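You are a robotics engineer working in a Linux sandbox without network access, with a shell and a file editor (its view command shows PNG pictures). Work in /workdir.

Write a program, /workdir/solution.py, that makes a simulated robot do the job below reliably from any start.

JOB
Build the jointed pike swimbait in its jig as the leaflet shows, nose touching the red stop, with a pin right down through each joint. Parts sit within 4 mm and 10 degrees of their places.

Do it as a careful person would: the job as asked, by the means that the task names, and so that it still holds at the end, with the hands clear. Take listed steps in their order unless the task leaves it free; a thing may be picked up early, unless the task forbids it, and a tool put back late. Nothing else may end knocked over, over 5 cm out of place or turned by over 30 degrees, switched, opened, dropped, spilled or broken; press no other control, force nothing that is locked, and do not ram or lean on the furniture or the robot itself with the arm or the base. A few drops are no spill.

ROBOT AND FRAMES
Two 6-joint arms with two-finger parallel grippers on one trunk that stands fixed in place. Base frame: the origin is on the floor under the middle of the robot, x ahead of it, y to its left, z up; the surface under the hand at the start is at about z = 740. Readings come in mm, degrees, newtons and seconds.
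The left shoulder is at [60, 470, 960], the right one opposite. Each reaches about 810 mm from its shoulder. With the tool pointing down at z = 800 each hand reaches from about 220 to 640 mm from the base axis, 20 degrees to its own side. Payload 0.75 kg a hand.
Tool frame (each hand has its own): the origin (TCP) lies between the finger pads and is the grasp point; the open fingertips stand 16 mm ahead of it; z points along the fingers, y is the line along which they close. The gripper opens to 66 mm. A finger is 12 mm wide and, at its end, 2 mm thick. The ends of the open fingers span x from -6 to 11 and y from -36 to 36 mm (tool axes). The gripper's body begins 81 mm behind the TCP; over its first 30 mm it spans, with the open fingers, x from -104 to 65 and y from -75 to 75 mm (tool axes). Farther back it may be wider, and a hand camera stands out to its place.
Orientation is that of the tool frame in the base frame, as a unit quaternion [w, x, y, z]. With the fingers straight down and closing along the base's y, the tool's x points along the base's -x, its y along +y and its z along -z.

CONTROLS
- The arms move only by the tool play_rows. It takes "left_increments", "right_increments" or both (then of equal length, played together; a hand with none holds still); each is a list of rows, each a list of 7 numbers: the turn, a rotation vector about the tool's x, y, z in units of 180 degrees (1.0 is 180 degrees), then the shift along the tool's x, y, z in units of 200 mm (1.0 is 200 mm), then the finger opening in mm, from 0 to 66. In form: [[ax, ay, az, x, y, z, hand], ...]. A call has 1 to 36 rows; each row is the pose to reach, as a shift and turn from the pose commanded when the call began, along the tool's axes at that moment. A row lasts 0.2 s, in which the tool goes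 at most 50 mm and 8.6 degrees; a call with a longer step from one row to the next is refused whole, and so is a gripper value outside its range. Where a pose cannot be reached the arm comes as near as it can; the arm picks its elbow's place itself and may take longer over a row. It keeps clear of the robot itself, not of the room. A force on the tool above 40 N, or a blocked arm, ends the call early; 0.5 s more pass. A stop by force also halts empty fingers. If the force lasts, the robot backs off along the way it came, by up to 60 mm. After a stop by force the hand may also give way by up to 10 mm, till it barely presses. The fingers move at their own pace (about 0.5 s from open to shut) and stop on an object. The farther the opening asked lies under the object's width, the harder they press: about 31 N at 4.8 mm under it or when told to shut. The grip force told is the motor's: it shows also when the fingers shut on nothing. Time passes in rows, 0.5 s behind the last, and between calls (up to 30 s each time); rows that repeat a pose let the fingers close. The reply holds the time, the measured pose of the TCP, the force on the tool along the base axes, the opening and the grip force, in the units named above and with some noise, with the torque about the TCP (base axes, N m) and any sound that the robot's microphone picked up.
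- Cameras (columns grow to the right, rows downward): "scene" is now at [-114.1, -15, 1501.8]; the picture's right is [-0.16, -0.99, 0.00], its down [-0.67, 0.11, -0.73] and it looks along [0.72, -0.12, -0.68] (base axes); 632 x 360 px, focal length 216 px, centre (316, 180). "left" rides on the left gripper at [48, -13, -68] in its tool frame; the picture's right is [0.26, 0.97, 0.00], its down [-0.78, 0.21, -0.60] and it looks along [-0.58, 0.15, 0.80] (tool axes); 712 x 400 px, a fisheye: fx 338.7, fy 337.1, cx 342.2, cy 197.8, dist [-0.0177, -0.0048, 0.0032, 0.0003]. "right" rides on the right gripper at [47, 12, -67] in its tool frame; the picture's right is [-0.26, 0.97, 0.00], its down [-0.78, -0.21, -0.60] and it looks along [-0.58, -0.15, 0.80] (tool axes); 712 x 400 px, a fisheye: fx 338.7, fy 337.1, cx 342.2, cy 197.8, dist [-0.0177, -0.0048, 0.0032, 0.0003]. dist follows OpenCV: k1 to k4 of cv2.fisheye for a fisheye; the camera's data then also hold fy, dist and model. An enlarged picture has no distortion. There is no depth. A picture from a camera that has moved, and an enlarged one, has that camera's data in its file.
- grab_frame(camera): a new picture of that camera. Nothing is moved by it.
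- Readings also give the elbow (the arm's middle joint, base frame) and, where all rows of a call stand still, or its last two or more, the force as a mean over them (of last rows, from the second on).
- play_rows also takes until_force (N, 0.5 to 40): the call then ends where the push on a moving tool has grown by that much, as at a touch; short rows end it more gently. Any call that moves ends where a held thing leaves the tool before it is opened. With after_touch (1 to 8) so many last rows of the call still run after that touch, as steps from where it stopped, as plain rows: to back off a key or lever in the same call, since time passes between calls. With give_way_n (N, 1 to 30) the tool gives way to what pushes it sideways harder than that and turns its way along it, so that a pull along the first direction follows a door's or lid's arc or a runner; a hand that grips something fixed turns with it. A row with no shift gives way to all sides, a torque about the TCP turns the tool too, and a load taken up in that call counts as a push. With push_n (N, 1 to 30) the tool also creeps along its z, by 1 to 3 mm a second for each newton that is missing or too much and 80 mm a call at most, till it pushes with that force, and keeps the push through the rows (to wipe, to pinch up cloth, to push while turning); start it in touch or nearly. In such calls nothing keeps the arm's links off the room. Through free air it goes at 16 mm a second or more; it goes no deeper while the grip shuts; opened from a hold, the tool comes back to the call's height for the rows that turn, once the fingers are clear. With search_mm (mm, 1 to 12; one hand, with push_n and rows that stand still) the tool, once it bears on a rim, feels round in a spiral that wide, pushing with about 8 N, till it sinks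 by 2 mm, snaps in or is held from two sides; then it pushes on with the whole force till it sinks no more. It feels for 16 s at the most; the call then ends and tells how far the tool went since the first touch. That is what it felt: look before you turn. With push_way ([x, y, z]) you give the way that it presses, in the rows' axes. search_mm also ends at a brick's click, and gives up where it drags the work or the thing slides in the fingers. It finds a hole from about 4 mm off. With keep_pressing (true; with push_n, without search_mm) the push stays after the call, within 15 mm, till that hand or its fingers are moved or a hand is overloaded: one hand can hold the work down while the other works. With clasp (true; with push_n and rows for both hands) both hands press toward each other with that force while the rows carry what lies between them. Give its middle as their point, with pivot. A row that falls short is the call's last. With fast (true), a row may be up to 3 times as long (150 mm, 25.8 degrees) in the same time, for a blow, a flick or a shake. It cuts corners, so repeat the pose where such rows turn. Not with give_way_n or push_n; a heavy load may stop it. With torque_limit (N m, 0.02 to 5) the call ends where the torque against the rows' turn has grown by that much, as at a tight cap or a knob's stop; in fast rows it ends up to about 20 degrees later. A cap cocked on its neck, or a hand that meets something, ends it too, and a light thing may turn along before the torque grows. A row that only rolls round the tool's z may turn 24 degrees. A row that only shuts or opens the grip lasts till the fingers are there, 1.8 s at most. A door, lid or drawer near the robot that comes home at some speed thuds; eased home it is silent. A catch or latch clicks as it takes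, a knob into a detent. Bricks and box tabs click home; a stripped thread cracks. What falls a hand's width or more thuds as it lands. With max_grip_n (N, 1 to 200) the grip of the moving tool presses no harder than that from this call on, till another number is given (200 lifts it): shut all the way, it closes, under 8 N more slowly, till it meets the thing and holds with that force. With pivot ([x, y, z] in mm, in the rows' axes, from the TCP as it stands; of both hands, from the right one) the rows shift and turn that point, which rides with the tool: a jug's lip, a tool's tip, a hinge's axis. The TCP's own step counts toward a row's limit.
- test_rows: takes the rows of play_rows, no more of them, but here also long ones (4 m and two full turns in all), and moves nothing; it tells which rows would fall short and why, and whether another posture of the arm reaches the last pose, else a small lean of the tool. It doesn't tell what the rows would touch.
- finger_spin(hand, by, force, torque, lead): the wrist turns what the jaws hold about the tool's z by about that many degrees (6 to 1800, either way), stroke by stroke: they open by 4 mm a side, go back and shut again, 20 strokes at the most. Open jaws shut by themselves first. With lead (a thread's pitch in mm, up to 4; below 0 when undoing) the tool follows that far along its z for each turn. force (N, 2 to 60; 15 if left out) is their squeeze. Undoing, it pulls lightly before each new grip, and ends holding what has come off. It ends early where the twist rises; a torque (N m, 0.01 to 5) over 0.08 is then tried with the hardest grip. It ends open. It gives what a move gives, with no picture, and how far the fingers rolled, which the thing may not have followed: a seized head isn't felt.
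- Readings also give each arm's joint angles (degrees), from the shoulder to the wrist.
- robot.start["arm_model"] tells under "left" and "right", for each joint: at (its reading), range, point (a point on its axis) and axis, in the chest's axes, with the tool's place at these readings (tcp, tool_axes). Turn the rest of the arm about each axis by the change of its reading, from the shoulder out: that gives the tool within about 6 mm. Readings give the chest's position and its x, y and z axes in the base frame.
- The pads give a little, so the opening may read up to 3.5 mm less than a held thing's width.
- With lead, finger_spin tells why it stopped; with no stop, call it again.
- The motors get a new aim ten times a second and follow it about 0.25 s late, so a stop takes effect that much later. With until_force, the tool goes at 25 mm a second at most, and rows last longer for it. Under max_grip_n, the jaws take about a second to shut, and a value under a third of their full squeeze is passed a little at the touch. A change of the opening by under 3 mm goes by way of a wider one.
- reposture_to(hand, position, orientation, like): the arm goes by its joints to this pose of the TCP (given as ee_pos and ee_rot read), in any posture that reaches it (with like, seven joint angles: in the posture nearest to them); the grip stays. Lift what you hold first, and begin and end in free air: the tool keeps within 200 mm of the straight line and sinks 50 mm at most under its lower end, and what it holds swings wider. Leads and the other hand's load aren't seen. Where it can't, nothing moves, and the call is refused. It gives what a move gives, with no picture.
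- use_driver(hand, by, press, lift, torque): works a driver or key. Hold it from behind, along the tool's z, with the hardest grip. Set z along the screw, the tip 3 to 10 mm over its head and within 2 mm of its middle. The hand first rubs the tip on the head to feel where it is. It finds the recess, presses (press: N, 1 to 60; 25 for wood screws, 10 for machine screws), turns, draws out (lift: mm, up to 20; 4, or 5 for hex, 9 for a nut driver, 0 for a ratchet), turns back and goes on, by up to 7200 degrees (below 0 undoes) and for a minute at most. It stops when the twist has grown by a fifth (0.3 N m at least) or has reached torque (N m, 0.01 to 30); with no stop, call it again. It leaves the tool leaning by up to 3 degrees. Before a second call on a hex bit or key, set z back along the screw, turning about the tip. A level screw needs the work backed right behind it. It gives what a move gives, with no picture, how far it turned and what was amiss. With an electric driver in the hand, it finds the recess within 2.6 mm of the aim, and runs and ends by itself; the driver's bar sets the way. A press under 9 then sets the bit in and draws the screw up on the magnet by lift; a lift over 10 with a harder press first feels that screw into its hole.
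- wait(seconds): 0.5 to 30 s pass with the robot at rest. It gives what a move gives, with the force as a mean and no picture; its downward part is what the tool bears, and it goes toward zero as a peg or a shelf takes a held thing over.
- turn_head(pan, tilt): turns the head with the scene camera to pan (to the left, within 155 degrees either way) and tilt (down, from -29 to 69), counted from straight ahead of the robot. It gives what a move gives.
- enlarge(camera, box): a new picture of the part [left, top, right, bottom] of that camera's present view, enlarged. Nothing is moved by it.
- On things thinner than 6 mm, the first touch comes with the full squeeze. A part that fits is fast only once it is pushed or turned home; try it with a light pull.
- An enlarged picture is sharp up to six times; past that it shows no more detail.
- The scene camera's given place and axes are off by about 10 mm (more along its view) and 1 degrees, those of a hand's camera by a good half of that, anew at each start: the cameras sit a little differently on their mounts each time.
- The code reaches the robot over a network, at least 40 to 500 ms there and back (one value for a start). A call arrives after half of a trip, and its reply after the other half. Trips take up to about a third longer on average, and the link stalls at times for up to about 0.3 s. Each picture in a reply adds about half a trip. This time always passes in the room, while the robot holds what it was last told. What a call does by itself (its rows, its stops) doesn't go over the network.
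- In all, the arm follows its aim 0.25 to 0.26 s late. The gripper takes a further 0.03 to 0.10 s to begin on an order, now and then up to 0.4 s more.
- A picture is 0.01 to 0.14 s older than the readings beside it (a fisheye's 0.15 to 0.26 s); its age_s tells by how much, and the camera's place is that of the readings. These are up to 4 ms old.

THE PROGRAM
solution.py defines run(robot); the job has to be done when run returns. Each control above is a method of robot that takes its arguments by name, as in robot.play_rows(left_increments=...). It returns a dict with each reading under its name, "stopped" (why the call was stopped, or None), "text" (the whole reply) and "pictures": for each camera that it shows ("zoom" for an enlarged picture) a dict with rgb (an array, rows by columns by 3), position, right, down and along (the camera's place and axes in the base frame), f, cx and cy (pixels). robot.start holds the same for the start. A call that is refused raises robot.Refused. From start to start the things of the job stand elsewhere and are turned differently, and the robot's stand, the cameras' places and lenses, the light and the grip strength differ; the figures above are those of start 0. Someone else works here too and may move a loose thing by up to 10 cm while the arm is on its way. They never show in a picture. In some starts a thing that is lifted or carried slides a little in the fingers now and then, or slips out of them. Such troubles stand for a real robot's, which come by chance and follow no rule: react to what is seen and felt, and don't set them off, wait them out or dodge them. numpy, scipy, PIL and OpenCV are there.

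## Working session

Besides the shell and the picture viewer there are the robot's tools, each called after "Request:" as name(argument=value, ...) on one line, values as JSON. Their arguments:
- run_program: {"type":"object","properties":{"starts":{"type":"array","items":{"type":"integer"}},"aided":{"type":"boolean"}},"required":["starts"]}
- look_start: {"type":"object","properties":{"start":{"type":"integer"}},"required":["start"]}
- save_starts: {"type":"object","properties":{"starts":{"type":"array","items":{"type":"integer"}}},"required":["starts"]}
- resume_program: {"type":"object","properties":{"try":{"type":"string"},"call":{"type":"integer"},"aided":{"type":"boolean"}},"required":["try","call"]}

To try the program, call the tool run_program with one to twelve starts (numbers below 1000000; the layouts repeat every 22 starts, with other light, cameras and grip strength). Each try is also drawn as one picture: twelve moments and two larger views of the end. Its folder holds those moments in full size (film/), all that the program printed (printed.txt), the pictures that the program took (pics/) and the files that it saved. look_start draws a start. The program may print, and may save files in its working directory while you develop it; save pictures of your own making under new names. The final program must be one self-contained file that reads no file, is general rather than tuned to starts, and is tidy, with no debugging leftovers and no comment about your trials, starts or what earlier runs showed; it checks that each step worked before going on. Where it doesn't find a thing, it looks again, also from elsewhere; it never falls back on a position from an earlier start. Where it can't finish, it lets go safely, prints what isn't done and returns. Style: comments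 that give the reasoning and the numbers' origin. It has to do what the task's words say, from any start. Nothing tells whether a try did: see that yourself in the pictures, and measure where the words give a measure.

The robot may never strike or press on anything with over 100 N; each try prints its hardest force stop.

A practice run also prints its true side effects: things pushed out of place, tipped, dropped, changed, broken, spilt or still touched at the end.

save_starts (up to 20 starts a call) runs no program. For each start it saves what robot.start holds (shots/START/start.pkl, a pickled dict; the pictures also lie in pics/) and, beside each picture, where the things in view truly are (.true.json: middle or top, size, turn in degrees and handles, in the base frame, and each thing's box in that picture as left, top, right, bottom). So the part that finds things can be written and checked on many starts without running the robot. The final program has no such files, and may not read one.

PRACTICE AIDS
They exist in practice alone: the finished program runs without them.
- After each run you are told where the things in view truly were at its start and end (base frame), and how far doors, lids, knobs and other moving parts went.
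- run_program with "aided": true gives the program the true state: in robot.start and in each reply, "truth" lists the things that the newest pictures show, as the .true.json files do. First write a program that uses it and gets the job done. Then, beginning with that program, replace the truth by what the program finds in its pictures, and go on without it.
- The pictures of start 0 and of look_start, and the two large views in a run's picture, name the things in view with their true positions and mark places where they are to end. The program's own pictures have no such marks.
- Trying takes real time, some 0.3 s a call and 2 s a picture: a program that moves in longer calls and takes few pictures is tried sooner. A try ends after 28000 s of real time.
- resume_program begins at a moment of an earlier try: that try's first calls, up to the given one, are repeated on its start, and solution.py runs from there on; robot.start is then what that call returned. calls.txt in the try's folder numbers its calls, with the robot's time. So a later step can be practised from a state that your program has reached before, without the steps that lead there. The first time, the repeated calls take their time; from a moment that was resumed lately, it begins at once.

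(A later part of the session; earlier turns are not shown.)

```bash
cd /workdir && cat src/h_hands.py
```

```text
# ---------------------------------------------------------------------------------------------
# Looking, travelling, taking and leaving.
# ---------------------------------------------------------------------------------------------

SPINS = pose(axes=turn(Z, np.arange(0, 360, 10)))  # a pin may be turned any way about its shaft
ASKEW = list(itertools.product((0, -8, 8, -16, 16, -24, 24), (0, -12, 12, -24, 24)))
LIGHT_GRIP = 4  # N; a part held so slips in the fingers before the board slides on the table


def kind_of(name):
    return name.rstrip(' 123')


class Hands:
    """Both arms and the cameras at work in the room."""

    def __init__(self, robot):
        self.link = Link(robot)
        self.arms = [Arm(self.link, side) for side in ('left', 'right')]
        self.room = self.scene_lens = None
        self.scene_fix = np.eye(4)  # takes the scene camera's given pose to the one that suits the bench
        self.built = []  # the names of the parts that are in their places

    @property
    def anchors(self):
        return [self.room.bench, *(self.room.parts[name] for name in self.built)]

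    # ----- travelling

    def travel(self, arm, goal):
        """Takes a hand through free air to a pose. If need be the other makes way, and this one goes round."""
        for aside in (None, self.room.other_than(arm), arm):
            if aside:
                self.park(aside)
            angles = self.room.route(arm, goal)
            if angles is not None:
                arm.sweep(angles)
                return self.check_hold(arm)
        raise Trouble(f'no free way for the {arm.side} arm')

    @staticmethod
    def parking(arm):
        """Beside the table's work area and out of the scene camera's view of it."""
        return pose([330, 540 * arm.outward, 1000], DOWN)

    def is_parked(self, arm):
        return norm(place_of(arm.reading) - place_of(self.parking(arm))) < 80

    def park(self, arm):
        if not self.is_parked(arm):
            angles = self.room.route(arm, self.parking(arm)) if self.room else None
            if angles is None:
                if place_of(arm.tool)[2] < 900:  # above that there is nothing on the table
                    arm.glide(shifted(arm.tool, 70 * Z), step=12)
                start, end = arm.joints(arm.reading), arm.joints(self.parking(arm))
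                angles = start + np.linspace(0, 1, 13)[1:, None] * (end - start)
            arm.sweep(angles)

    def make_room(self, arm, tools):
        """Parks the other hand if it is near any of the poses that this one is going to."""
        if self.room.gaps_to_other(arm, np.array(tools)).min() < 30:
            self.park(self.room.other_than(arm))

    # ----- the scene camera

    def scene_view(self, point, width):
        lens = self.scene_lens
        middle, half = lens.pixels(carry(inverse(self.scene_fix), point)), width / 2 / lens.pixel_mm(point)
        half = np.array([half, half * lens.size[1] / lens.size[0]])
        middle = np.clip(middle, half, lens.size - half)
        view = View(self.link.picture('scene', [int(n) for n in (*(middle - half), *(middle + half))]))
        view.pose = self.scene_fix @ view.pose
        return view

    def find_room(self):
        """Finds the bench, looking straight ahead first, and notes the parts that stand in its holders."""
        for pan, tilt in ((5, 50), (-15, 45), (25, 45), (5, 60)):
            self.link.call('turn_head', pan=pan, tilt=tilt)
            self.scene_lens = View(self.link.picture('scene'))
            mats = patches(colour_masks(self.scene_lens)[0], 300)
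            for middle in (self.scene_lens.on_level(mat.mean(0), BOARD_Z) for mat in mats):
                if not 250 < middle[0] < 900:
                    continue
                view = self.scene_view(middle, 1100)
                given = view.pose
                bench = find_bench(view)
                if bench:
                    self.scene_fix, self.room = view.pose @ inverse(given), Room(bench, self.arms)
                    for name, place in HOLDERS.items():
                        self.room.parts[name] = Thing(SHAPES[kind_of(name)], bench.pose @ pose(place), slack([1, 1, 0.7], 4))
                    return view
        raise Trouble('the board with the jig is nowhere to be seen')

    def survey(self, overview=None):
        """Finds the loose segments anew, and such pins and fins as have been lost."""
        room = self.room
        if overview is None:
            for arm in self.arms:
                self.park(arm)
            overview = self.scene_view(carry(room.bench.pose, [127, 20, 0]), 1100)
            fit([overview], [room.bench], beliefs(overview), 12, room.things)
        wanted = [name for name in SEGMENTS if name not in self.built and not self.holder_of(name)]
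        for name in wanted:
            room.parts.pop(name, None)
        spots = self.green_spots(overview)
        while spots and wanted:
            view = self.scene_view(spots[0], 470)
            in_sight = [spot for spot in self.green_spots(view) if view.shows(spot, 60)]
            spots = [spot for spot in spots[1:] if not view.shows(spot, 70)]
            for _ in range(len(wanted) + len(in_sight)):
                if not in_sight or not wanted:
                    break
                spot = in_sight.pop(0)
                found = {name: recognise(view, room.bench, view.pixels(spot), self.free_green(view), SHAPES[name], room.things)
                         for name in wanted}
                name = max(found, key=lambda name: found[name][0])
                if found[name][0] > 0.55:
                    room.parts[name] = found[name][1]
                    wanted.remove(name)
                    # Two segments that touch make one patch: what is left of it is the other one.
                    in_sight = [spot for spot in self.green_spots(view) if view.shows(spot, 60)]
        for name in HOLDERS:
            if name not in room.parts:
                self.seek(name)

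    def seek(self, name):
        """Looks for a pin or fin in its holder."""
        part = Thing(SHAPES[kind_of(name)], self.room.bench.pose @ pose(HOLDERS[name]), slack([1, 1, 0.7], 4))
        view = self.scene_view(part.centre, 440)
        self.align(view, 8)
        if self.track([view], part, 3) > 0.5:
            self.room.parts[name] = part

    def free_green(self, view):
        green = colour_masks(view)[1]
        for name, part in self.room.parts.items():
            if name in SEGMENTS:
                green &= cv2.dilate(np.uint8(view.cover(part)), np.ones((5, 5))) == 0
        return green

    def green_spots(self, view):
        """The middles of green patches that no known segment explains and that aren't on the leaflet."""
        spots = []
        for patch in patches(self.free_green(view), 12):
            spot = view.on_level(patch.mean(0), BOARD_Z + 15)
            x, y, _ = carry(inverse(self.room.bench.pose), spot)
            if len(patch) * view.pixel_mm(spot) ** 2 > 200 and -260 < y < (190 if -190 < x < 430 else 300):
                spots.append(spot)
        return spots

    # ----- the hands' cameras

    def align(self, view, reach, rolls=(0,), scales=(1,)):
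        """Moves a view till the bench and what is built lie right in it; tells how well they do."""
        believed, anchors, things = beliefs(view), self.anchors, self.room.things
        view.pose = inverse(slide(view, anchors, reach, things, rolls, scales)[0]) @ view.pose
        if reach > 20:
            view.pose = inverse(slide(view, anchors, 12, things, (-2, 0, 2), (0.97, 1, 1.03))[0]) @ view.pose
        fit([view], anchors, believed, min(reach, 7), things)
        return match([view], anchors, things)

    def look(self, arm, point=None, width=None):
        """A picture from a hand, set right against the bench. The arm learns from it where it is."""
        view = arm.look(point, width)
        believed = view.pose, view.doubt
        # How far off the things ahead may show, from the doubt in the camera's place and aim.
        blur = np.sqrt(np.trace(view.doubt[:3, :3])) + 150 * np.sqrt(np.trace(view.doubt[3:, 3:]))
        for reach in (min(4 + 2 * blur, 60), 60):
            wide = reach > 20
            if self.align(view, reach, *([(-8, -4, 0, 4, 8), (0.92, 1, 1.08)] if wide else [])) > 0.4:
                arm.learn(view)
                break
            view.pose, view.doubt = believed
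        other = self.room.other_than(arm)
        view.riders += [(finger.shape, inverse(view.pose) @ finger.pose) for finger in other.fingers(other.tool)]
        return view

    def go_see(self, arm, points, across=None, skip=0):
        """Brings a hand to where its camera shows some points, passing over the best few places if told."""
        arm.opening = 0 if arm.held else OPEN
        for tool in itertools.islice(self.room.viewpoints(arm, points, across), skip, skip + 8):
            angles = self.room.route(arm, tool)
            if angles is not None:
                arm.sweep(angles)
                return self.look(arm)
        raise Trouble(f'the {arm.side} hand finds no place to look from')

    def prepare(self, arm):
        """Finds the camera's mount, and the arm's errors from two views of the jig."""
        jig = carry(self.room.bench.pose, [[60 if arm.side == 'left' else 240, y, 0] for y in (-20, 20)])
        arm.opening, sight, mounted = OPEN, None, False
        for looks in range(1, 6):
            self.travel(arm, next(tool for tool in self.room.viewpoints(arm, jig + 50 * Z, sight)))
            mounted = mounted or arm.find_mount(arm.look())
            sight = self.look(arm).pose[:3, 2]
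            if mounted and looks >= 2 and arm.is_placed():
                return
        raise Trouble(f"the {arm.side} hand's camera can't make out the jig")

    def track(self, views, part, reach):
        """Fits a part that should be within reach mm of its believed pose; tells how well it shows."""
        believed, things = beliefs(part), self.room.things
        part.pose = slide(views[0], [part], reach, things)[0] @ part.pose
        fit(views, [part], believed, 3, things)
        return match(views, [part], things)

    def measure_grip(self, arm, views):
        """The pads fix the held part across them; along them it may have shifted and swung."""
        part, things, pads, axes = arm.held, self.room.things, carry(arm.tool, PADS), axes_of(arm.tool)
        believed, fits = part.pose, []

        def settle_from(start):
            part.pose = start
            fit(views, [part], {part: (start, slack([1.5, 0.8, 1.5], [3, 6, 3], axes, part.centre - pads))}, 2.5, things)
            fits.append((np.mean([match([view], [part], things) for view in views]), part.pose))

        settle_from(believed)
        if fits[0][0] < 0.72:
            # Most often nothing has changed, so another pose has to match clearly better.
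            fits[0], part.pose = (fits[0][0] + 0.04, fits[0][1]), believed
            for start in search_plane(views, part, things, pads, axes)[:3]:
                settle_from(start)
        score, part.pose = max(fits, key=lambda found: found[0])
        if score < 0.4:
            arm.follow()
            raise Trouble(f"the part in the {arm.side} hand can't be made out")
        arm.regard(arm.tool)
        return score

    def holds_as_planned(self, arm, views):
        """Measures the grip. False if the part has swung so far that its way has to be planned anew."""
        planned = arm.grip
        self.measure_grip(arm, views)
        return angle_between(planned, arm.grip) < 10

    # ----- taking and leaving

    def holder_of(self, name):
        return next((arm for arm in self.arms if arm.held and arm.held is self.room.parts.get(name)), None)

    def check_hold(self, arm):
        if arm.held and arm.width < 0.4 * arm.grasp.width:
            name = next(name for name, part in self.room.parts.items() if part is arm.held)
            arm.held = None
            del self.room.parts[name]
            raise Trouble(f'the {name} has slipped out of the {arm.side} hand')

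    def aim(self, name, arm, grasp, tool):
        """Looks at a part that is about to be taken, and moves the tool's planned pose along with it.
        Gives None if the part has to be planned for anew."""
        part, reach = self.room.parts[name], 12 if name in SEGMENTS else 5
        before, giver = part.pose, self.holder_of(name)
        view = self.look(arm) if name in SEGMENTS else self.look(arm, part.centre, 100)
        if not view.shows(carry(part.pose, grasp.point), 30):
            return tool  # to a camera under the hand, the part shows only from nearer by
        if giver:
            self.measure_grip(giver, [view, self.look(giver, part.centre, 100)])
        else:
            if not self.is_holstered(name):
                part.doubt = part.doubt + slack([reach / 4, reach / 4, reach / 12], [1, 1, reach / 4])
            if self.track([view], part, reach) < 0.45:
                part.pose = before
                if name not in self.built:
                    del self.room.parts[name]
                    return None
        moved = carry(part.pose, grasp.point) - carry(before, grasp.point)
        # A part that stands in its holder is at the edge of the reach, so the tool keeps its angle.
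        goal = shifted(tool, moved) if self.is_holstered(name) else part.pose @ inverse(before) @ tool
        return goal if norm(moved) < 8 and angle_between(goal, tool) < 12 else None

    def is_holstered(self, name):
        """Whether a part stands in one of the holders."""
        part = self.room.parts[name]
        places = [place for holder, place in HOLDERS.items() if kind_of(holder) == kind_of(name)]
        return any(norm(carry(self.room.bench.pose, place) - place_of(part.pose)) < 8 for place in places) and part.pose[2, 2] > 0.9

    def take(self, name, arm, grasp, tool, way=Z, force=200):
        """Comes in to a grasp from some way off, looking twice, and grips. False if the part had moved."""
        part = self.room.parts[name]
        arm.opening = OPEN
        self.travel(arm, shifted(tool, 55 * way))
        tool = self.aim(name, arm, grasp, tool)
        if tool is not None:
            arm.opening = wide_enough(grasp.width)
            arm.settle(shifted(tool, 28 * way), within=2.5, height=6)
            tool = self.aim(name, arm, grasp, tool)
        if tool is None:
            return False
        for _ in range(3):
            arm.settle(shifted(tool, 8 * way), within=1.6, height=3.5)
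            # Stepping down by the readings doesn't overshoot, and it stops on the part's holder.
            arm.sink(tool, step=4) if way is Z else arm.settle(tool, within=1.2, height=1.2)
            if norm(arm.miss(tool, PADS)) < 2.5:
                break
        arm.set_fingers(0, force)
        if not max(grasp.width - 4, 0.4 * grasp.width) < arm.width < grasp.width + 3:
            width = arm.width
            self.let_go(arm, grasp.width, way)
            raise Trouble(f'the fingers shut to {width:.1f} mm instead of on the {name}')
        # The pads have centred the part and turned it square to them.
        grip = inverse(arm.tool) @ part.pose
        if kind_of(name) == 'pin':
            swing = np.cross(grip[:3, 2], unit(grip[:3, 2] * [1, 0, 1]))
        else:
            swing = np.cross(axes_of(grip) @ grasp.pose[:3, 1], Y)
        point = carry(grip, grasp.point)
        grip = shifted(turned_about(grip, spin(swing), point), -point * Y)
        arm.held, arm.grasp = part, grasp._replace(pose=inverse(grip))
        arm.follow()
        return True

    def let_go(self, arm, width, way=Z):
        """Opens the fingers a little, where they are, and draws them clear."""
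        arm.relax()
        arm.held = None
        arm.set_fingers(wide_enough(width))
        arm.glide(shifted(arm.tool, 55 * way), step=12)

    def lower(self, arm, place):
        """Lets the held part down on its place. The grip eases, so that the part can lie flat."""
        point = carry(arm.grip, arm.held.pivot)
        arm.settle(shifted(place, 12 * Z) @ arm.grasp.pose, point, 1.5, 4)
        arm.sink(shifted(place, -2.5 * Z) @ arm.grasp.pose, point, step=5)
        arm.set_fingers(0, LIGHT_GRIP)

    def station_of(self, name):
        """How a part can be taken where it is."""
        part = self.room.parts[name]
        if kind_of(name) == 'pin':
            return Station(part.pose @ SPINS)
        if name == 'tail fin':
            return Station(part.pose, lever=3)
        if name == 'dorsal fin':
            # Its holder is at the edge of the reach. The slot lets it lean by about 10 degrees, and more as it rises.
            leans = np.arange(-16, 17, 2)
            return Station(part.pose @ turned_about(np.eye(4), turn(X, leans), -10.6 * Z), (leans / 6) ** 2)
        return Station(part.pose, askew=ASKEW)

    def plan(self, name, goal, arm=None):
        """The next move of a part toward its goal: the pick-up or, for a hand that holds it, the next stop."""
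        part, kind = self.room.parts[name], kind_of(name)
        grasps = GRASPS[kind] + ([arm.grasp] if arm else [])
        start = self.station_of(name)
        for detours in (False, True):
            others = meetings(self.room) if kind == 'tail fin' else relays(self.room, part) if detours and kind in SEGMENTS else []
            ways = Ways(self.room, part, grasps, goal, others)
            cost, *move = ways.next_stop(arm) if arm else ways.pick_up(start)
            if cost < (np.inf if detours else 25):  # a relay alone costs 20
                return move
        raise Trouble(f'no hand can bring the {name} to its place')

    def pick_up(self, name, goal):
        if name not in self.room.parts:
            self.survey()
        if name not in self.room.parts:
            raise Trouble(f'the {name} is nowhere to be seen')
        arm, grasp, tool = self.plan(name, goal)
        self.make_room(arm, [tool, shifted(tool, 60 * Z)])
        holstered = self.is_holstered(name)
        if self.take(name, arm, grasp, tool):
            if holstered and not arm.draw_out(arm.held.pose[:3, 2], 18 if kind_of(name) == 'pin' else 11):
                self.let_go(arm, grasp.width)
                del self.room.parts[name]
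                raise Trouble(f'the {name} sticks in its holder')
            arm.glide(shifted(arm.tool, (42 if holstered else 60) * Z), step=10)
            self.check_hold(arm)

    def hand_over(self, name, giver, grasp):
        taker, part = self.room.other_than(giver), giver.held
        tool = part.pose @ grasp.pose
        if self.take(name, taker, grasp, tool, -tool[:3, 2]):
            self.let_go(giver, giver.grasp.width, -giver.tool[:3, 2])

    def put_down(self, arm):
        """Lays a part that can't be used on the table, before the board."""
        spot = max(([350, y, TABLE_Z + 30] for y in arm.outward * np.arange(60, 420, 40)),
                   key=lambda spot: self.room.gaps(np.array([spot]), 20, [arm.held]))
        tool = pose(np.array(spot) + 70 * Z, DOWN)
        self.travel(arm, tool)
        for _ in range(2):
            arm.sink(shifted(tool, -90 * Z), step=5)
        self.let_go(arm, arm.width)

    def fetch(self, name, goal):
        """Brings a part over a station, by way of relays and the other hand if need be. Gives the hand."""
        for _ in range(12):
            arm = self.holder_of(name)
            if arm is None:
                self.pick_up(name, goal)
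                continue
            station, tool, grasp = self.plan(name, goal, arm)
            self.make_room(arm, [tool, shifted(tool, station.rise * Z)])
            self.travel(arm, shifted(tool, station.rise * Z))
            view = self.look(arm)
            # A hand's own camera sees small parts end on; they are measured later, with both cameras.
            if name in SEGMENTS and not self.holds_as_planned(arm, [view]):
                continue
            if station is goal:
                return arm
            if station.rise == 0:
                self.hand_over(name, arm, grasp)
            else:
                part = arm.held
                self.lower(arm, station.poses[0])
                self.let_go(arm, arm.grasp.width)
                part.pose, part.doubt = station.poses[0], slack([3, 3, 1], 4)
        raise Trouble(f'the {name} keeps getting away')
```

```bash
cd /workdir && cat src/g_plan.py
```

```text
# ---------------------------------------------------------------------------------------------
# Planning: what is in the way, which grasps serve, and where a camera gets a clear view.
# ---------------------------------------------------------------------------------------------


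class Room:
    """What is believed to be where."""

    def __init__(self, bench, arms):
        self.bench, self.arms, self.parts = bench, arms, {}
        # The leaflet stands at least 25 mm behind the board and leans back; the robot has a base plate.
        self.scenery = [Thing(plain_box(-200, 450, 0, 60, 0, 300), bench.pose @ pose([0, 186, -28], turn(X, -18))),
                        Thing(plain_box(-300, 185, -650, 650, 700, 840), np.eye(4))]

    @property
    def things(self):
        return [self.bench, *self.parts.values()]

    def gaps(self, centres, radii, ignore=()):
        """The least gap between some balls and the room, counted up to 30 mm, for stacks of balls."""
        radii = np.broadcast_to(radii, centres.shape[:-1])
        gaps = np.minimum(centres[..., 2] - TABLE_Z - radii, 30)
        for thing in self.things + self.scenery:
            if thing not in ignore:
                local = carry(inverse(thing.pose), centres)
                near = np.maximum(thing.shape.low - local, local - thing.shape.high).max(-1) - radii < gaps
                gaps[near] = np.minimum(gaps[near], thing.shape.distance(local[near]) - radii[near])
        return gaps.min(-1)

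    def other_than(self, arm):
        return next(other for other in self.arms if other is not arm)

    def gaps_to_other(self, arm, tools):
        """The least gap between the arm, at each of some poses, and the other arm where it is."""
        other = self.other_than(arm)
        (mine, my_radii), (its, its_radii) = arm.balls(tools, OPEN, True), other.balls(other.tool, other.width, True)
        gaps = cdist(mine.reshape(-1, 3), its) - its_radii
        return (gaps.min(1).reshape(mine.shape[:-1]) - my_radii).min(-1)

    def route(self, arm, goal):
        """Rows of joint angles to a pose: straight in the joints, lifted over what is in the way."""
        start, end = arm.joints(arm.reading), arm.joints(arm.reading_for(goal))
        drawn_in = [0, -25, 25, 0, 0, 0]  # the shoulder back and the elbow bent
        shares = np.linspace(0, 1, 61)
        hump = np.minimum(1, 1.5 * np.sin(np.pi * shares))
        ways = sorted(itertools.product((0, 25, 50, 80, 120), (0, 0.3, 0.6, 1)), key=lambda way: way[0] + 90 * way[1])
        for steepness, (lift, draw) in itertools.product((0, 1), ways):
            # A steep way leaves and arrives straight up and down.
            progress = shares - steepness * np.sin(2 * np.pi * shares) / (2 * np.pi)
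            readings = shifted(arm.chain(start + np.outer(progress, end - start) + draw * np.outer(hump, drawn_in))[2],
                               lift * np.outer(hump, Z))
            angles, tools = arm.joints(readings), arm.truth_of(readings)
            gaps = self.gaps(*arm.balls(tools, arm.width, True), [arm.held])
            gaps = np.minimum(gaps, self.gaps_to_other(arm, tools) - 10)
            if arm.held:
                gaps = np.minimum(gaps, self.gaps(carry(tools @ arm.grip, arm.held.shape.surface[::6]), 1, [arm.held]))
            # Under way the arm trails its command, so it needs more room than at either end.
            needed = np.minimum(22, np.minimum(gaps[0] + 60 * shares, gaps[-1] + 60 * shares[::-1]) - 2)
            limit = min(0, *arm.freedom(angles[[0, -1]])) - 0.1
            if np.all(gaps > needed) and arm.freedom(angles).min() > limit and abs(np.diff(angles, axis=0)).max() < 15:
                rows = np.maximum(norm(np.diff(place_of(tools), axis=0)) / 44, angle_between(tools[1:], tools[:-1]) / 7.6)
                rows = np.r_[0, np.cumsum(rows + 1e-6)]
                # Half a row at the start, and a half and a quarter at the end, ease the arm in and out.
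                steps = np.r_[0.5, np.ones(int(rows[-1])), 0.5, 0.25]
                at = np.cumsum(steps) * rows[-1] / steps.sum()
                return np.transpose([np.interp(at, rows, column) for column in angles.T])
        return None

    def strain(self, arm, tools):
        """A cost for being near the ends of the joints' ranges; infinite out of reach."""
        angles = arm.joints(arm.reading_for(tools, 2))
        freedom = arm.freedom(angles)
        stretch = (55 / np.maximum(angles[..., 2], 20)) ** 3  # a stretched arm lands less exactly
        return np.where(freedom > 1.5, 20 / np.maximum(freedom, 1.5) + stretch, np.inf)

    def viewpoints(self, arm, points, across=None):
        """Poses from which the hand's camera sees some points, best first; across another view, if given."""
        heading, tilt, roll, upward, distance = grid(range(0, 360, 15), (0, 20, 40, 55), (0, 60, -60, 120, -120, 180),
                                                     (0, 12, 24), (150, 190, 240))
        axes = turn(Z, heading) @ turn(Y, -tilt) @ DOWN @ turn(Z, roll)
        sights = (axes @ axes_of(arm.mount) @ turn(X, upward))[..., 2]
        eyes = points.mean(0) - sights * distance[:, None]
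        tools = pose(eyes - axes @ place_of(arm.mount), axes)
        travel = abs(arm.joints(tools) - arm.joints(arm.reading)).max(-1)
        cost = self.strain(arm, tools) + distance / 40 + travel / 60 + ((angle_of(sights, -Z) - 55) / 20) ** 2
        if across is not None:
            cost += 10 * (unit(sights * [1, 1, 0]) @ unit(across * [1, 1, 0])) ** 2
        other = self.other_than(arm)
        blockers, radii = other.balls(other.tool, other.width, True)
        for index in np.argsort(cost)[:min(400, np.isfinite(cost).sum())]:
            tool, eye = tools[index], eyes[index]
            arm.lens.pose = tool @ arm.mount
            # The other hand needs room to rise.
            if (not arm.lens.shows(points, 25).all() or self.gaps(*arm.balls(tool, OPEN, True)) < 15
                    or self.gaps_to_other(arm, shifted(tool, np.outer([0, -35], Z))).min() < 30):
                continue
            lines = points[:, None] + np.linspace(0.05, 1, 40)[:, None] * (eye - points[:, None])
            covers = [*arm.fingers(tool), *(thing for thing in self.things if thing.distance(points).min() > 6)]
            if (cdist(lines.reshape(-1, 3), blockers) > radii).all() and not any(c.hides(points, eye).any() for c in covers):
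                yield tool


# A way to hold a part: the tool's pose in the part's frame, the width held and the point held.
Grasp = collections.namedtuple('Grasp', 'pose width point')


def grasps_at(point, depth, closing, width, pitches):
    """Grasps of a point at a depth along the fingers, pitched about the closing axis, either way round."""
    upright = np.array([-X, closing, np.cross(-X, closing)]).T
    axes = [turn(closing, pitch) @ upright * [side, side, 1] for side in (1, -1) for pitch in pitches]
    return [Grasp(pose(point - tool @ [PADS[0], 0, depth], tool), width, np.array(point, float)) for tool in axes]


def segment_grasps(flank_x, flank_width, back_x, back_height):
    """Across the flanks where they are widest, or across back and underside, near the centre of mass."""
    return (grasps_at([flank_x, 0, 22], 11, Y, flank_width, range(0, 360, 10))
            + grasps_at([back_x, 0, back_height / 2], 12, Z, back_height, range(0, 360, 10)))


GRASPS = {
    'head': segment_grasps(47, 26.3, 55, 40.3),
    'chest': segment_grasps(33, 27.8, 33, 44.4),
    'belly': segment_grasps(30, 27.2, 30, 44.4),
    'tail': segment_grasps(27, 23.0, 24, 40.5),
    'pin': grasps_at([0, 0, -PIN_HEAD / 2], 12.5, Y, 7.2, range(-60, -20, 5)),
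    'tail fin': [grasp for point in ([16, 0, 2], [24, 0, 2], [34, 0, 3], [45, 0, 13])
                 for grasp in grasps_at(point, 11, Y, 3.7, range(-65, 70, 5))]
    # The bead is round, so the fingers may turn about it till they come near the neck.
    + [grasp._replace(pose=pose(axes=turn(Z, yaw)) @ grasp.pose) for yaw in (-16, -8, 0, 8, 16)
       for grasp in grasps_at([-0.5, 0, 7], 12.5, Y, 6.5, range(-50, -20, 5))],
    'dorsal fin': grasps_at([4, 0, 10], 12, Y, 3.5, range(-65, 70, 5)),
}


def wide_enough(width):
    return min(OPEN, width + 16)


class Station:
    """A place at which a part is taken or left: the part's poses there, any of which will do at its fee.
    The hand comes from rise mm above. At a pick-up the fingers may also come askew, since the part turns
    as they close. sights are points of the part that have to be steered there by eye. A part that
    slides along its z axis in a socket locks if it is held far from that axis; lever mm cost 1."""

    def __init__(self, poses, fees=0.0, askew=((0, 0),), rise=52.0, sights=None, lever=np.inf):
        self.poses, self.askew = np.reshape(poses, (-1, 4, 4)), np.array(askew, float)
        self.fees, self.rise, self.sights, self.lever = fees * np.ones(len(self.poses)), rise, sights, lever

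    def rate(self, room, arm, part, grasps):
        """For each grasp the cost of its best tool pose here, and that pose."""
        holds, widths = np.array([grasp.pose for grasp in grasps]), np.array([grasp.width for grasp in grasps])
        lean, twist = self.askew.T
        skew = pose(PADS) @ pose(axes=turn(X, lean) @ turn(Z, twist)) @ pose(-PADS)
        tools = (self.poses[None, :, None] @ holds[:, None, None] @ skew).reshape(len(grasps), -1, 4, 4)
        tilt = angle_of(tools[..., :3, 2], -Z)
        cost = (tilt / 35) ** 2 + np.add.outer(self.fees, norm(self.askew) / 4 + (norm(self.askew) / 8) ** 2).ravel()
        cost += np.array([[(norm(grasp.point[:2]) / self.lever) ** 2] for grasp in grasps])
        cost[(tilt > 66) | (abs(tools[..., 2, 1]) > 0.45)] = np.inf
        for height in (0, self.rise):
            usable = np.isfinite(cost)
            cost[usable] += room.strain(arm, shifted(tools[usable], height * Z)) * (0.5 if self.sights is None else 1.5)
        # Only each grasp's best few poses are worth the test for room.
        cost[cost > np.sort(cost, 1)[:, :12][:, -1:]] = np.inf
        for width in np.unique(widths):
            usable = np.isfinite(cost) & (widths == width)[:, None]
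            if usable.any():
                way_in = shifted(tools[usable][:, None], np.outer([0, 0.25, 0.5, 1], self.rise * Z))
                centres, radii = arm.balls(way_in, wide_enough(width))
                # The fingers come down beside the part, but the hand's body has to clear the part too.
                body = carry(inverse(self.poses[0]), centres[..., -len(BODY_BALLS):, :])
                gap = np.minimum(room.gaps(centres, radii, [part]), (part.shape.distance(body) - BODY_BALLS[:, 3]).min(-1)).min(-1)
                cost[usable] += np.where(gap > 0, 8 / (1 + np.maximum(gap, 0)), np.inf)
        if self.sights is not None:
            for index, grasp in enumerate(grasps):
                arm.lens.pose = grasp.pose @ arm.mount
                cost[index] += 12 * (1 - arm.lens.unhidden(self.sights, arm.fingers(grasp.pose, grasp.width)).mean())
        best = cost.argmin(1)
        return cost[np.arange(len(cost)), best], tools[np.arange(len(cost)), best]


def relays(room, part):
    """Free spots at which a segment can be put down to be taken anew, by the other hand or another way."""
    spots = [[352, y, 0] for y in range(-180, 360, 60)]
    spots += [carry(room.bench.pose, [x, y, 0]) for x in (-160, -90, 400) for y in (-20, 50)]
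    spots = np.array(spots, float)
    spots = spots[abs(inside_board(room.bench, spots)) > 45]
    tops = spots * [1, 1, 0] + (BOARD_Z + 45) * Z
    spots = spots[room.gaps(tops[:, None] + 45 * np.c_[circle(0, 0, 1, 8), np.zeros(8)], 15, [part]) > 8]
    return [Station(resting(room.bench, part.shape, turn(Z, yaw) @ RESTS[rest], spot))
            for spot in spots for rest in ('upright', 'end') for yaw in range(0, 360, 30)]


def meetings(room):
    """Poses in the air at which a part can go from hand to hand; near the jig, so that both hands see it."""
    return [Station(pose([room.bench.centre[0] - 70, y, CHANNEL_Z + 110], turn(Z, yaw)), rise=0.0)
            for y in (-40, 20, 80) for yaw in (-105, -90, -75, 75, 90, 105)]


def clashes(arm, grasps):
    """A cost for each pair of grasps that two hands hold at once; infinite where they would touch."""
    centres, radii = map(np.array, zip(*(arm.balls(grasp.pose, grasp.width + 8) for grasp in grasps)))
    gaps = np.array([((cdist(centres.reshape(-1, 3), mine) - radii[0]).min(1).reshape(radii.shape) - radii).min(1)
                     for mine in centres])
    return np.where(gaps > 5, 30 / np.maximum(gaps, 5), np.inf)


class Ways:
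    """The cheapest ways of a part to its goal, over up to three of some other stations: those on the
    ground, where any hand may take it anew, and those in the air, where the other hand takes it."""

    def __init__(self, room, part, grasps, goal, others):
        self.room, self.part, self.grasps, self.stations = room, part, grasps, [goal, *others]
        rated = [[station.rate(room, arm, part, grasps) for station in self.stations] for arm in room.arms]
        # All of these go by arm, station and grasp.
        costs, self.tools = (np.array([[pair[k] for pair in row] for row in rated]) for k in (0, 1))
        in_air = np.array([station.rise == 0 for station in self.stations])
        self.clashes = clashes(room.arms[0], grasps) if in_air.any() else np.zeros((len(grasps),) * 2)
        self.leaving = np.where(np.arange(len(self.stations))[:, None] == 0, costs, np.inf)
        for _ in range(3):
            self.taking = costs + self.leaving.min(1)[:, None]
            after = np.broadcast_to(20 + self.taking.min((0, 2))[:, None], costs.shape).copy()
            after[:, in_air] = (self.taking[::-1, in_air, None] + self.clashes).min(-1)
            after[:, 0] = 0
            self.leaving = costs + after

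    def pick_up(self, start):
        """From a station: the cost, the hand that takes the part, its grasp and its tool's pose."""
        costs, tools = zip(*(start.rate(self.room, arm, self.part, self.grasps) for arm in self.room.arms))
        costs = costs + self.leaving.min(1)
        hand, grasp = np.unravel_index(costs.argmin(), costs.shape)
        return costs.min(), self.room.arms[hand], self.grasps[grasp], tools[hand][grasp]

    def next_stop(self, arm):
        """For a hand that has the last grasp: the cost, the next station, the tool's pose there, and
        the other hand's grasp in case it takes the part there."""
        hand = self.room.arms.index(arm)
        stop = self.leaving[hand, :, -1].argmin()
        grasp = self.grasps[(self.taking[1 - hand, stop] + self.clashes[-1]).argmin()]
        return self.leaving[hand, stop, -1], self.stations[stop], self.tools[hand, stop, -1], grasp
```

```bash
cd /workdir && cat src/e_arm.py
```

```text
# ---------------------------------------------------------------------------------------------
# The arms: their geometry, where they truly are, and how to bring soft joints to a pose.
# ---------------------------------------------------------------------------------------------

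DOWN = np.diag([-1.0, 1.0, -1.0])
OPEN = 66.0
PADS = np.array([2.5, 0, 11])  # where the fingers hold small things, in the tool's frame

# The hand as balls [x, y, z, radius] in the tool's frame; a finger's y counts from its inner face.
FINGER_BALLS = np.array(
    [[x, y, z, radius] for z, xs, y, radius in (
        (15, (-1.7, 2.6, 7), 0.6, 1), (10, (-2.7, 2.6, 7), 2.2, 2), (4, (-4, 1.5, 7), 4, 3.2), (-4, (-5, 7), 6.4, 4.6),
        (-14, (-7, 7), 9.3, 6.5), (-26, (-9, 9), 13, 9), (-42, (-11, 15), 16, 12), (-62, (-10, 10), 16, 13))
     for x in xs])
BODY_BALLS = np.array(
    [[x, y, -91, 16] for x in (-7, 7) for y in (-60, -36, -12, 12, 36, 60)]  # the fingers' rail
    + [[50, y, -76, 17] for y in (-12, 12)]  # the camera
    + [[-78, y, -120, 27] for y in (-10, 10)] + [[-42, 0, -120, 20]]  # the mount on the other side
    + [[0, 0, -125, 33], [0, 0, -165, 40], [0, 0, -200, 45]], float)  # motor and wrist


class Trouble(Exception):
    """A step has not worked out; the message says what was seen."""


class Link:
    """Calls the robot and keeps its newest readings."""

    def __init__(self, robot):
        self.robot, self.readings = robot, dict(robot.start)

    def call(self, control, **arguments):
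        reply = getattr(self.robot, control)(**arguments)
        self.readings.update(reply)
        return reply

    def picture(self, camera, box=None):
        reply = self.call('enlarge', camera=camera, box=box) if box else self.call('grab_frame', camera=camera)
        return next(iter(reply['pictures'].values()))


class Arm:
    # Link lengths and joint ranges from robot.start['arm_model']; the upper arm has a kink at its end.
    UPPER, FORE, HAND, KINK = 305.9, 299.6, 199.7, 11.31
    FLANGE = turn(Y, -90) @ DOWN
    # The elbow is kept from straightening and the wrist from passing through its straight posture.
    LOWEST = np.array([-175, -104, 24, -150, 8, -175])
    HIGHEST = np.array([175, 70, 178, 150, 126, 175])
    # Friction, measured by turning each joint to and fro: a joint stops PLAY degrees short of its
    # command. The arm's weight adds SAG degrees for each degree that the shoulder leans forward.
    PLAY, SAG = np.array([0.28, 0.79, 0.45, 0.17, 0.12, 0.26]), np.array([0, -0.015, 0.005, 0, -0.007, 0])
    # What makes the hand lie off its reading: offsets of the six joints, a shift of the shoulder
    # against the frame that the scene camera set up, a turn of the hand, and a rest that holds nearby.
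    NEARBY = slack(1.5, 0.35)
    FIRST_DOUBT = block_diag(np.diag(np.radians([1.5, 1, 1, 2.5, 2.5, 2.5]) ** 2), slack([20, 20, 6], 0.7), NEARBY)

    def __init__(self, link, side):
        self.link, self.side = link, side
        self.outward = 1 if side == 'left' else -1
        self.shoulder = np.array([60, 470 * self.outward, 960.0])
        self.command, self.opening = self.reading, OPEN
        self.errors, self.doubt = np.zeros(18), self.FIRST_DOUBT
        self.last_fix = self.joints(self.reading)
        # In free air a joint's command leads it by bias + taken, where taken lies within the play.
        self.bias, self.taken, self.landings = np.zeros(6), np.zeros(6), 0
        self.lens = View(link.robot.start['pictures'][side])
        self.mount = inverse(self.reading) @ self.lens.pose
        self.held, self.grasp = None, None  # the thing in the fingers, and how it is held

    # ----- geometry

    def chain(self, angles):
        """For joint angles: a point on each joint's axis, the axes, and the tool's pose."""
        base = turn(Z, angles[..., 0])
        upper = base @ turn(Y, angles[..., 1] + self.KINK - 90)
        fore = base @ turn(Y, angles[..., 1] + angles[..., 2] - 90)
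        rolled = fore @ turn(X, angles[..., 3])
        bent = rolled @ turn(Y, angles[..., 4])
        tool = bent @ turn(X, angles[..., 5]) @ self.FLANGE
        elbow = self.shoulder + self.UPPER * upper[..., 0]
        wrist = elbow + self.FORE * fore[..., 0]
        points = np.stack(np.broadcast_arrays(self.shoulder, self.shoulder, elbow, wrist, wrist, wrist), -2)
        axes = np.stack([base[..., 2], base[..., 1], base[..., 1], fore[..., 0], rolled[..., 1], bent[..., 0]], -2)
        return points, axes, pose(wrist + self.HAND * tool[..., 2], tool)

    def joints(self, tool):
        """The joint angles for a pose; if it is too far, the elbow comes out straight."""
        wrist = place_of(tool) - self.HAND * tool[..., :3, 2] - self.shoulder
        reach = np.clip(norm(wrist), 60, self.UPPER + self.FORE - 0.01)
        heading = np.degrees(np.arctan2(wrist[..., 1], wrist[..., 0]))
        rise = np.degrees(np.arcsin(unit(wrist)[..., 2])
                          + np.arccos((self.UPPER ** 2 + reach ** 2 - self.FORE ** 2) / (2 * self.UPPER * reach)))
        bend = np.degrees(np.arccos((reach ** 2 - self.UPPER ** 2 - self.FORE ** 2) / (2 * self.UPPER * self.FORE)))
        rest = turn(Y, rise - bend) @ turn(Z, -heading) @ axes_of(tool) @ self.FLANGE.T
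        hand = np.degrees([np.arctan2(rest[..., 1, 0], -rest[..., 2, 0]), np.arccos(np.clip(rest[..., 0, 0], -1, 1)),
                           np.arctan2(rest[..., 0, 1], rest[..., 0, 2])])
        return np.stack([heading, 90 - self.KINK - rise, bend + self.KINK, *hand], -1)

    def freedom(self, angles):
        """The degrees that are left to the nearest end of a joint's range."""
        return np.minimum(angles - self.LOWEST, self.HIGHEST - angles).min(-1)

    def balls(self, tool, opening, forearm=False):
        """The centres and radii of balls that fill the hand at a pose or at a stack of poses."""
        fingers = [(FINGER_BALLS + [0, opening / 2, 0, 0]) * [1, side, 1, 1] for side in (-1, 1)]
        hand = np.vstack([*fingers, BODY_BALLS])
        centres, radii = carry(tool, hand[:, :3]), hand[:, 3]
        if forearm:
            elbow, wrist = np.split(self.chain(self.joints(tool))[0][..., 2:4, :], 2, -2)
            centres = np.concatenate([centres, wrist + np.linspace(0.15, 1, 6)[:, None] * (elbow - wrist)], -2)
            radii = np.r_[radii, np.full(6, 45)]
        return centres, radii

    # ----- where the hand truly is

    @property
    def reading(self):
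        w, x, y, z = self.link.readings[self.side + '_ee_rot']
        return pose(self.link.readings[self.side + '_ee_pos'], Rotation.from_quat([x, y, z, w]).as_matrix())

    @property
    def width(self):
        return self.link.readings[self.side + '_width']

    @property
    def push(self):
        """How hard the tool presses down, in N."""
        return self.link.readings[self.side + '_wrist_force'][2]

    @property
    def tool(self):
        return self.truth_of(self.reading)

    def effect(self, angles):
        """The tool's twist for each of the 18 errors, and the share of the nearby one that holds here."""
        points, axes, tool = self.chain(angles)
        effect = np.zeros(angles.shape[:-1] + (6, 18))
        effect[..., :6] = np.swapaxes(np.concatenate([np.cross(axes, place_of(tool)[..., None, :] - points), axes], -1), -1, -2)
        effect[..., :3, 6:9], effect[..., 3:, 9:12], effect[..., 12:] = np.eye(3), axes_of(tool), np.eye(6)
        share = np.exp(-norm((angles - self.last_fix) / [30, 40, 60, 60, 60, 120]))
        return effect, np.where(np.arange(18) < 12, 1, share[..., None])

    def offset(self, reading):
        effect, kept = self.effect(self.joints(reading))
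        return (effect @ (kept * self.errors)[..., None])[..., 0]

    def truth_of(self, reading):
        return twisted(reading, self.offset(reading), place_of(reading))

    def reading_for(self, tool, rounds=4):
        reading = tool
        for _ in range(rounds):
            reading = twisted(tool, -self.offset(reading), place_of(tool))
        return reading

    def expected(self):
        """The errors and their covariance as they hold here, and how they move the camera."""
        effect, kept = self.effect(self.joints(self.reading))
        doubt = self.doubt * np.outer(kept, kept)
        doubt[12:, 12:] += (1 - kept[-1] ** 2) * self.NEARBY + slack(0.3, 0.1)
        doubt[6:8, 6:8] += 0.3 ** 2 * np.eye(2)  # the board is loose and may creep
        lever = axes_of(self.tool) @ place_of(self.mount)
        effect[:3] += np.cross(effect[3:].T, lever).T
        return kept * self.errors, doubt, effect

    def learn(self, view):
        """Kalman step: takes over where a fit has found the camera, for a view just taken."""
        errors, doubt, effect = self.expected()
        before = effect @ doubt @ effect.T
        gain = doubt @ effect.T @ np.linalg.inv(before)
        self.errors = errors + gain @ twist_between(self.tool @ self.mount, view.pose)
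        self.doubt = doubt - gain @ (before - view.doubt) @ gain.T
        self.last_fix = self.joints(self.reading)
        self.follow()

    def is_placed(self):
        """Whether the camera's place is known to a few mm here."""
        _, doubt, effect = self.expected()
        return np.trace((effect @ doubt @ effect.T)[:3, :3]) < 4 ** 2

    @property
    def grip(self):
        """The held thing's pose in the tool's frame."""
        return inverse(self.grasp.pose)

    def regard(self, tool):
        """Notes that the held thing was seen where it is, while the tool was at a pose."""
        self.grasp = self.grasp._replace(pose=inverse(self.held.pose) @ tool)

    def follow(self):
        if self.held:
            self.held.pose = self.tool @ self.grip

    # ----- the camera

    def fingers(self, tool, width=None):
        return [Thing(shape, tool @ pose([0, side * (width or self.width) / 2, 0])) for side, shape in FINGERS.items()]

    def look(self, point=None, width=None):
        """A new picture, if a point is given of a field so many mm wide round it."""
        self.lens.pose = self.tool @ self.mount
        view = View(self.link.picture(self.side, None if point is None else self.lens.box_round(point, width)))
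        _, doubt, effect = self.expected()
        view.pose, view.doubt = self.tool @ self.mount, effect @ doubt @ effect.T
        view.riders = [(finger.shape, finger.pose) for finger in self.fingers(inverse(self.mount))]
        self.follow()
        return view

    def find_mount(self, view):
        """The camera sits some mm off its given place. The open fingers in its picture tell where."""
        given, fingers, tips = self.mount, self.fingers(np.eye(4)), np.array([2.5, 0, 8])
        view.riders, tries = [], []
        for back in (-12, -6, 0, 6, 12):
            view.pose = shifted(given, back * unit(place_of(given)))
            for _ in range(2):
                view.pose = shifted(view.pose, tips - carry(slide(view, fingers, 15)[0], tips))
            fit([view], fingers, {view: (given, slack(6, 0.4))}, 4)
            tries.append((min(view.match(finger)[0] for finger in fingers), view.pose))
        score, mount = max(tries, key=lambda found: found[0])
        if score > 0.5:
            self.mount = mount
        return score > 0.5

    # ----- moving

    def play(self, commands, hold=0, **options):
        """Plays commanded poses, with steps put in where a row would be too long."""
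        steps = []
        for goal in commands:
            last = steps[-1] if steps else self.command
            count = int(max(norm(place_of(goal) - place_of(last)) / 48, angle_between(goal, last) / 8.4)) + 1
            steps.extend(between(last, goal, np.arange(1, count + 1) / count))
        steps += steps[-1:] * hold
        for change in np.diff(self.joints(np.array([self.command, *steps])), axis=0):
            self.taken = np.clip(self.taken + change, -self.PLAY, self.PLAY)
        while steps:
            # A row's turn is counted from the call's start and must stay under half a turn.
            batch = list(itertools.takewhile(lambda step: angle_between(step, self.command) < 160, steps[:36]))
            relative = inverse(self.command) @ np.array(batch)
            rows = np.c_[rotation_vector(relative) / np.pi, place_of(relative) / 200, np.full(len(batch), self.opening)]
            reply = self.link.call('play_rows', **{self.side + '_increments': rows.tolist()}, **options)
            self.command, steps = batch[-1], steps[len(batch):]
            self.follow()
            if reply['stopped'] or 'out of reach' in reply['text']:
                self.command = self.reading
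                raise Trouble(f"the {self.side} arm was stopped ({reply['stopped'] or 'out of reach'})")

    def play_joints(self, angles, **options):
        self.play(self.chain(np.clip(angles, self.LOWEST - 6, self.HIGHEST - 0.3))[2], **options)

    def sweep(self, angles):
        """Moves through rows of joint angles in free air, each command ahead by the sag and the play."""
        change = np.diff(angles, axis=0, prepend=[self.joints(self.reading)])
        self.play_joints(angles + self.SAG * angles[:, 1:2] + self.PLAY * np.clip(change / 0.1, -1, 1), hold=1)
        self.bias, self.landings = self.joints(self.command) - self.joints(self.reading) - self.taken, 0

    def turn_joints(self, changes, **options):
        """Turns the joints on from where they are. One that has to turn back first crosses its play."""
        angles = self.joints(self.reading)
        # A command that is farther ahead than friction explains is pressing on something: ease that off.
        free = self.bias + self.taken
        ahead = np.clip(self.joints(self.command) - angles, free - 1, free + 1)
        crossing = np.where(abs(changes[-1]) > self.PLAY / 6, np.sign(changes[-1]) * self.PLAY - self.taken, 0)
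        self.play_joints(angles + ahead + crossing + changes, **options)

    def glide(self, goal, step=8.0, **options):
        """Moves the tool straight to a true pose near by."""
        start, goal = self.reading, self.reading_for(goal)
        count = int(max(norm(place_of(goal) - place_of(start)) / step, angle_between(start, goal) / 4)) + 1
        angles = self.joints(between(start, goal, np.arange(1, count + 1) / count))
        self.turn_joints(angles - self.joints(start), **options)

    def nudge(self, shift, point):
        """Shifts a point of the tool by a few mm, with the least turning of the joints that stick most."""
        points, axes, tool = self.chain(self.joints(self.reading))
        levers = np.radians(np.cross(axes, carry(tool, point) - points))
        ease = levers * np.array([1, 0.4, 1, 0.5, 1, 0.1])[:, None]
        self.turn_joints((ease @ np.linalg.solve(levers.T @ ease, shift))[None])

    def miss(self, goal, point):
        return carry(goal, point) - carry(self.tool, point)

    def settle(self, goal, point=PADS, within=1.0, height=1.5, tries=8):
        """Brings a point of the tool to its place. Each move ends some tenths of a mm off by chance,
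        but a joint at rest stays put: so it corrects by a part of the miss till one try is good."""
        if self.freedom(self.joints(self.reading_for(goal))) < -4:
            raise Trouble(f'the {self.side} arm does not reach')
        for _ in range(tries):
            miss = self.miss(goal, point)
            if norm(miss) > 6 or angle_between(goal, self.tool) > 2:
                self.glide(goal)
            elif norm(miss[:2]) > within or abs(miss[2]) > height:
                self.nudge(miss * np.where(abs(miss) > 1.5, 0.8, 0.5), point)
            else:
                return
        if norm(self.miss(goal, point)) > 6:
            raise Trouble(f'the {self.side} hand stays {norm(self.miss(goal, point)):.0f} mm off its goal')

    def across_play(self, way, share=1.0):
        """The command that takes up the joints' play for going a way, so that the tool sets off straight."""
        change = self.joints(shifted(self.reading, 5 * way)) - self.joints(self.reading)
        crossing = np.where(abs(change) > self.PLAY / 4, np.sign(change) * self.PLAY - self.taken, 0)
        return self.chain(self.joints(self.command) + share * crossing)[2]

    def outward_at(self, tool):
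        return unit((place_of(tool) - self.shoulder) * [1, 1, 0])

    def land(self, goal, point, within, tries=8):
        """Comes down on a pose, ready to go on downward, and goes round again till a point of the tool
        is near enough. The slant takes every joint across its play; it lies where nothing can be touched."""
        slant = 12 * np.cross(Z, self.outward_at(goal)) - 5 * self.outward_at(goal)
        path = np.outer([0, 1, 1, 0.5, 0, 0, 0], slant) + np.outer([28, 40, 40, 28, 16, 6, 0], Z)
        # The waist has no part in going down: backed into the middle of its play, it can't creep on.
        back = np.radians(0.8 * self.PLAY[0]) * np.cross(Z, place_of(goal) - self.shoulder)
        for _ in range(tries):
            # The height scatters most, so it stops short and sinks the rest of the way by the readings.
            reading = self.reading_for(shifted(goal, (4 if self.landings else 8) * Z))
            angles = self.joints(reading)
            if self.freedom(angles) < -3:
                raise Trouble(f'the {self.side} arm does not reach')
            taken = np.clip(angles - self.joints(shifted(reading, path[1])), -self.PLAY, self.PLAY)
            command = self.chain(angles + self.bias + taken)[2]
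            self.play([*shifted(self.across_play(Z), np.outer([0, 6, 22], Z)), *shifted(command, path), shifted(command, back)])
            self.landings += 1
            self.bias = self.bias + (angles - self.joints(self.reading)) / min(self.landings, 3)
            if norm(self.miss(goal, point)[:2]) < within + 0.5:
                self.sink(goal, point, step=5)
                if norm(self.miss(goal, point)[:2]) < within:
                    return True
        return False

    def sink(self, goal, point=PADS, force=4.5, step=3.0):
        """Goes on straight down till a point of the tool is at its goal's height; True if it got there.
        It gives up at a touch. Friction alone reads up to 3 N, and each mm of lag adds about 1 N.
        A hand that presses also drifts outward, and 8 mm of that would roll the fish over."""
        command = self.across_play(-Z, 0.8)
        lead, start = (place_of(self.reading) - place_of(command))[2], self.miss(goal, point)
        for count in range(20):
            miss = self.miss(goal, point)
            lag = (place_of(self.reading) - place_of(command))[2] - lead
            if count and (self.push > force or lag > force + 3 or norm(miss[:2]) > norm(start[:2]) + 2.5):
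                return False
            if miss[2] > -1.2:
                return True
            # In free air too it drifts outward, by 0.08 mm for each mm that it sinks.
            way = 0.5 * miss * [1, 1, 0] - min(-miss[2], step) * (Z + 0.08 * self.outward_at(goal))
            self.play(shifted(command, np.outer([0.5, 1], way)))
            command = self.command
        return False

    def draw_out(self, way, length):
        """Pulls the held part out of its socket; True if it came. A hand that is held back swings inward,
        which locks the part harder. So it goes by short steps, aimed a little outward."""
        start = self.tool
        for _ in range(10):
            risen = -self.miss(start, PADS) @ way
            if risen > length or self.push < -11:  # with more, the board would come along
                break
            self.glide(shifted(start, (risen + 6) * way + 2 * self.outward_at(start)), step=3)
        return -self.miss(start, PADS) @ way > length

    def relax(self):
        """Stops pressing, so that the hand doesn't jump when it lets go."""
        self.play_joints((self.joints(self.reading) + self.bias)[None])
        self.taken = np.zeros(6)

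    def set_fingers(self, opening, force=200):
        self.opening = float(np.clip(opening, 0, OPEN))
        self.play([self.command], hold=1, max_grip_n=force)
```

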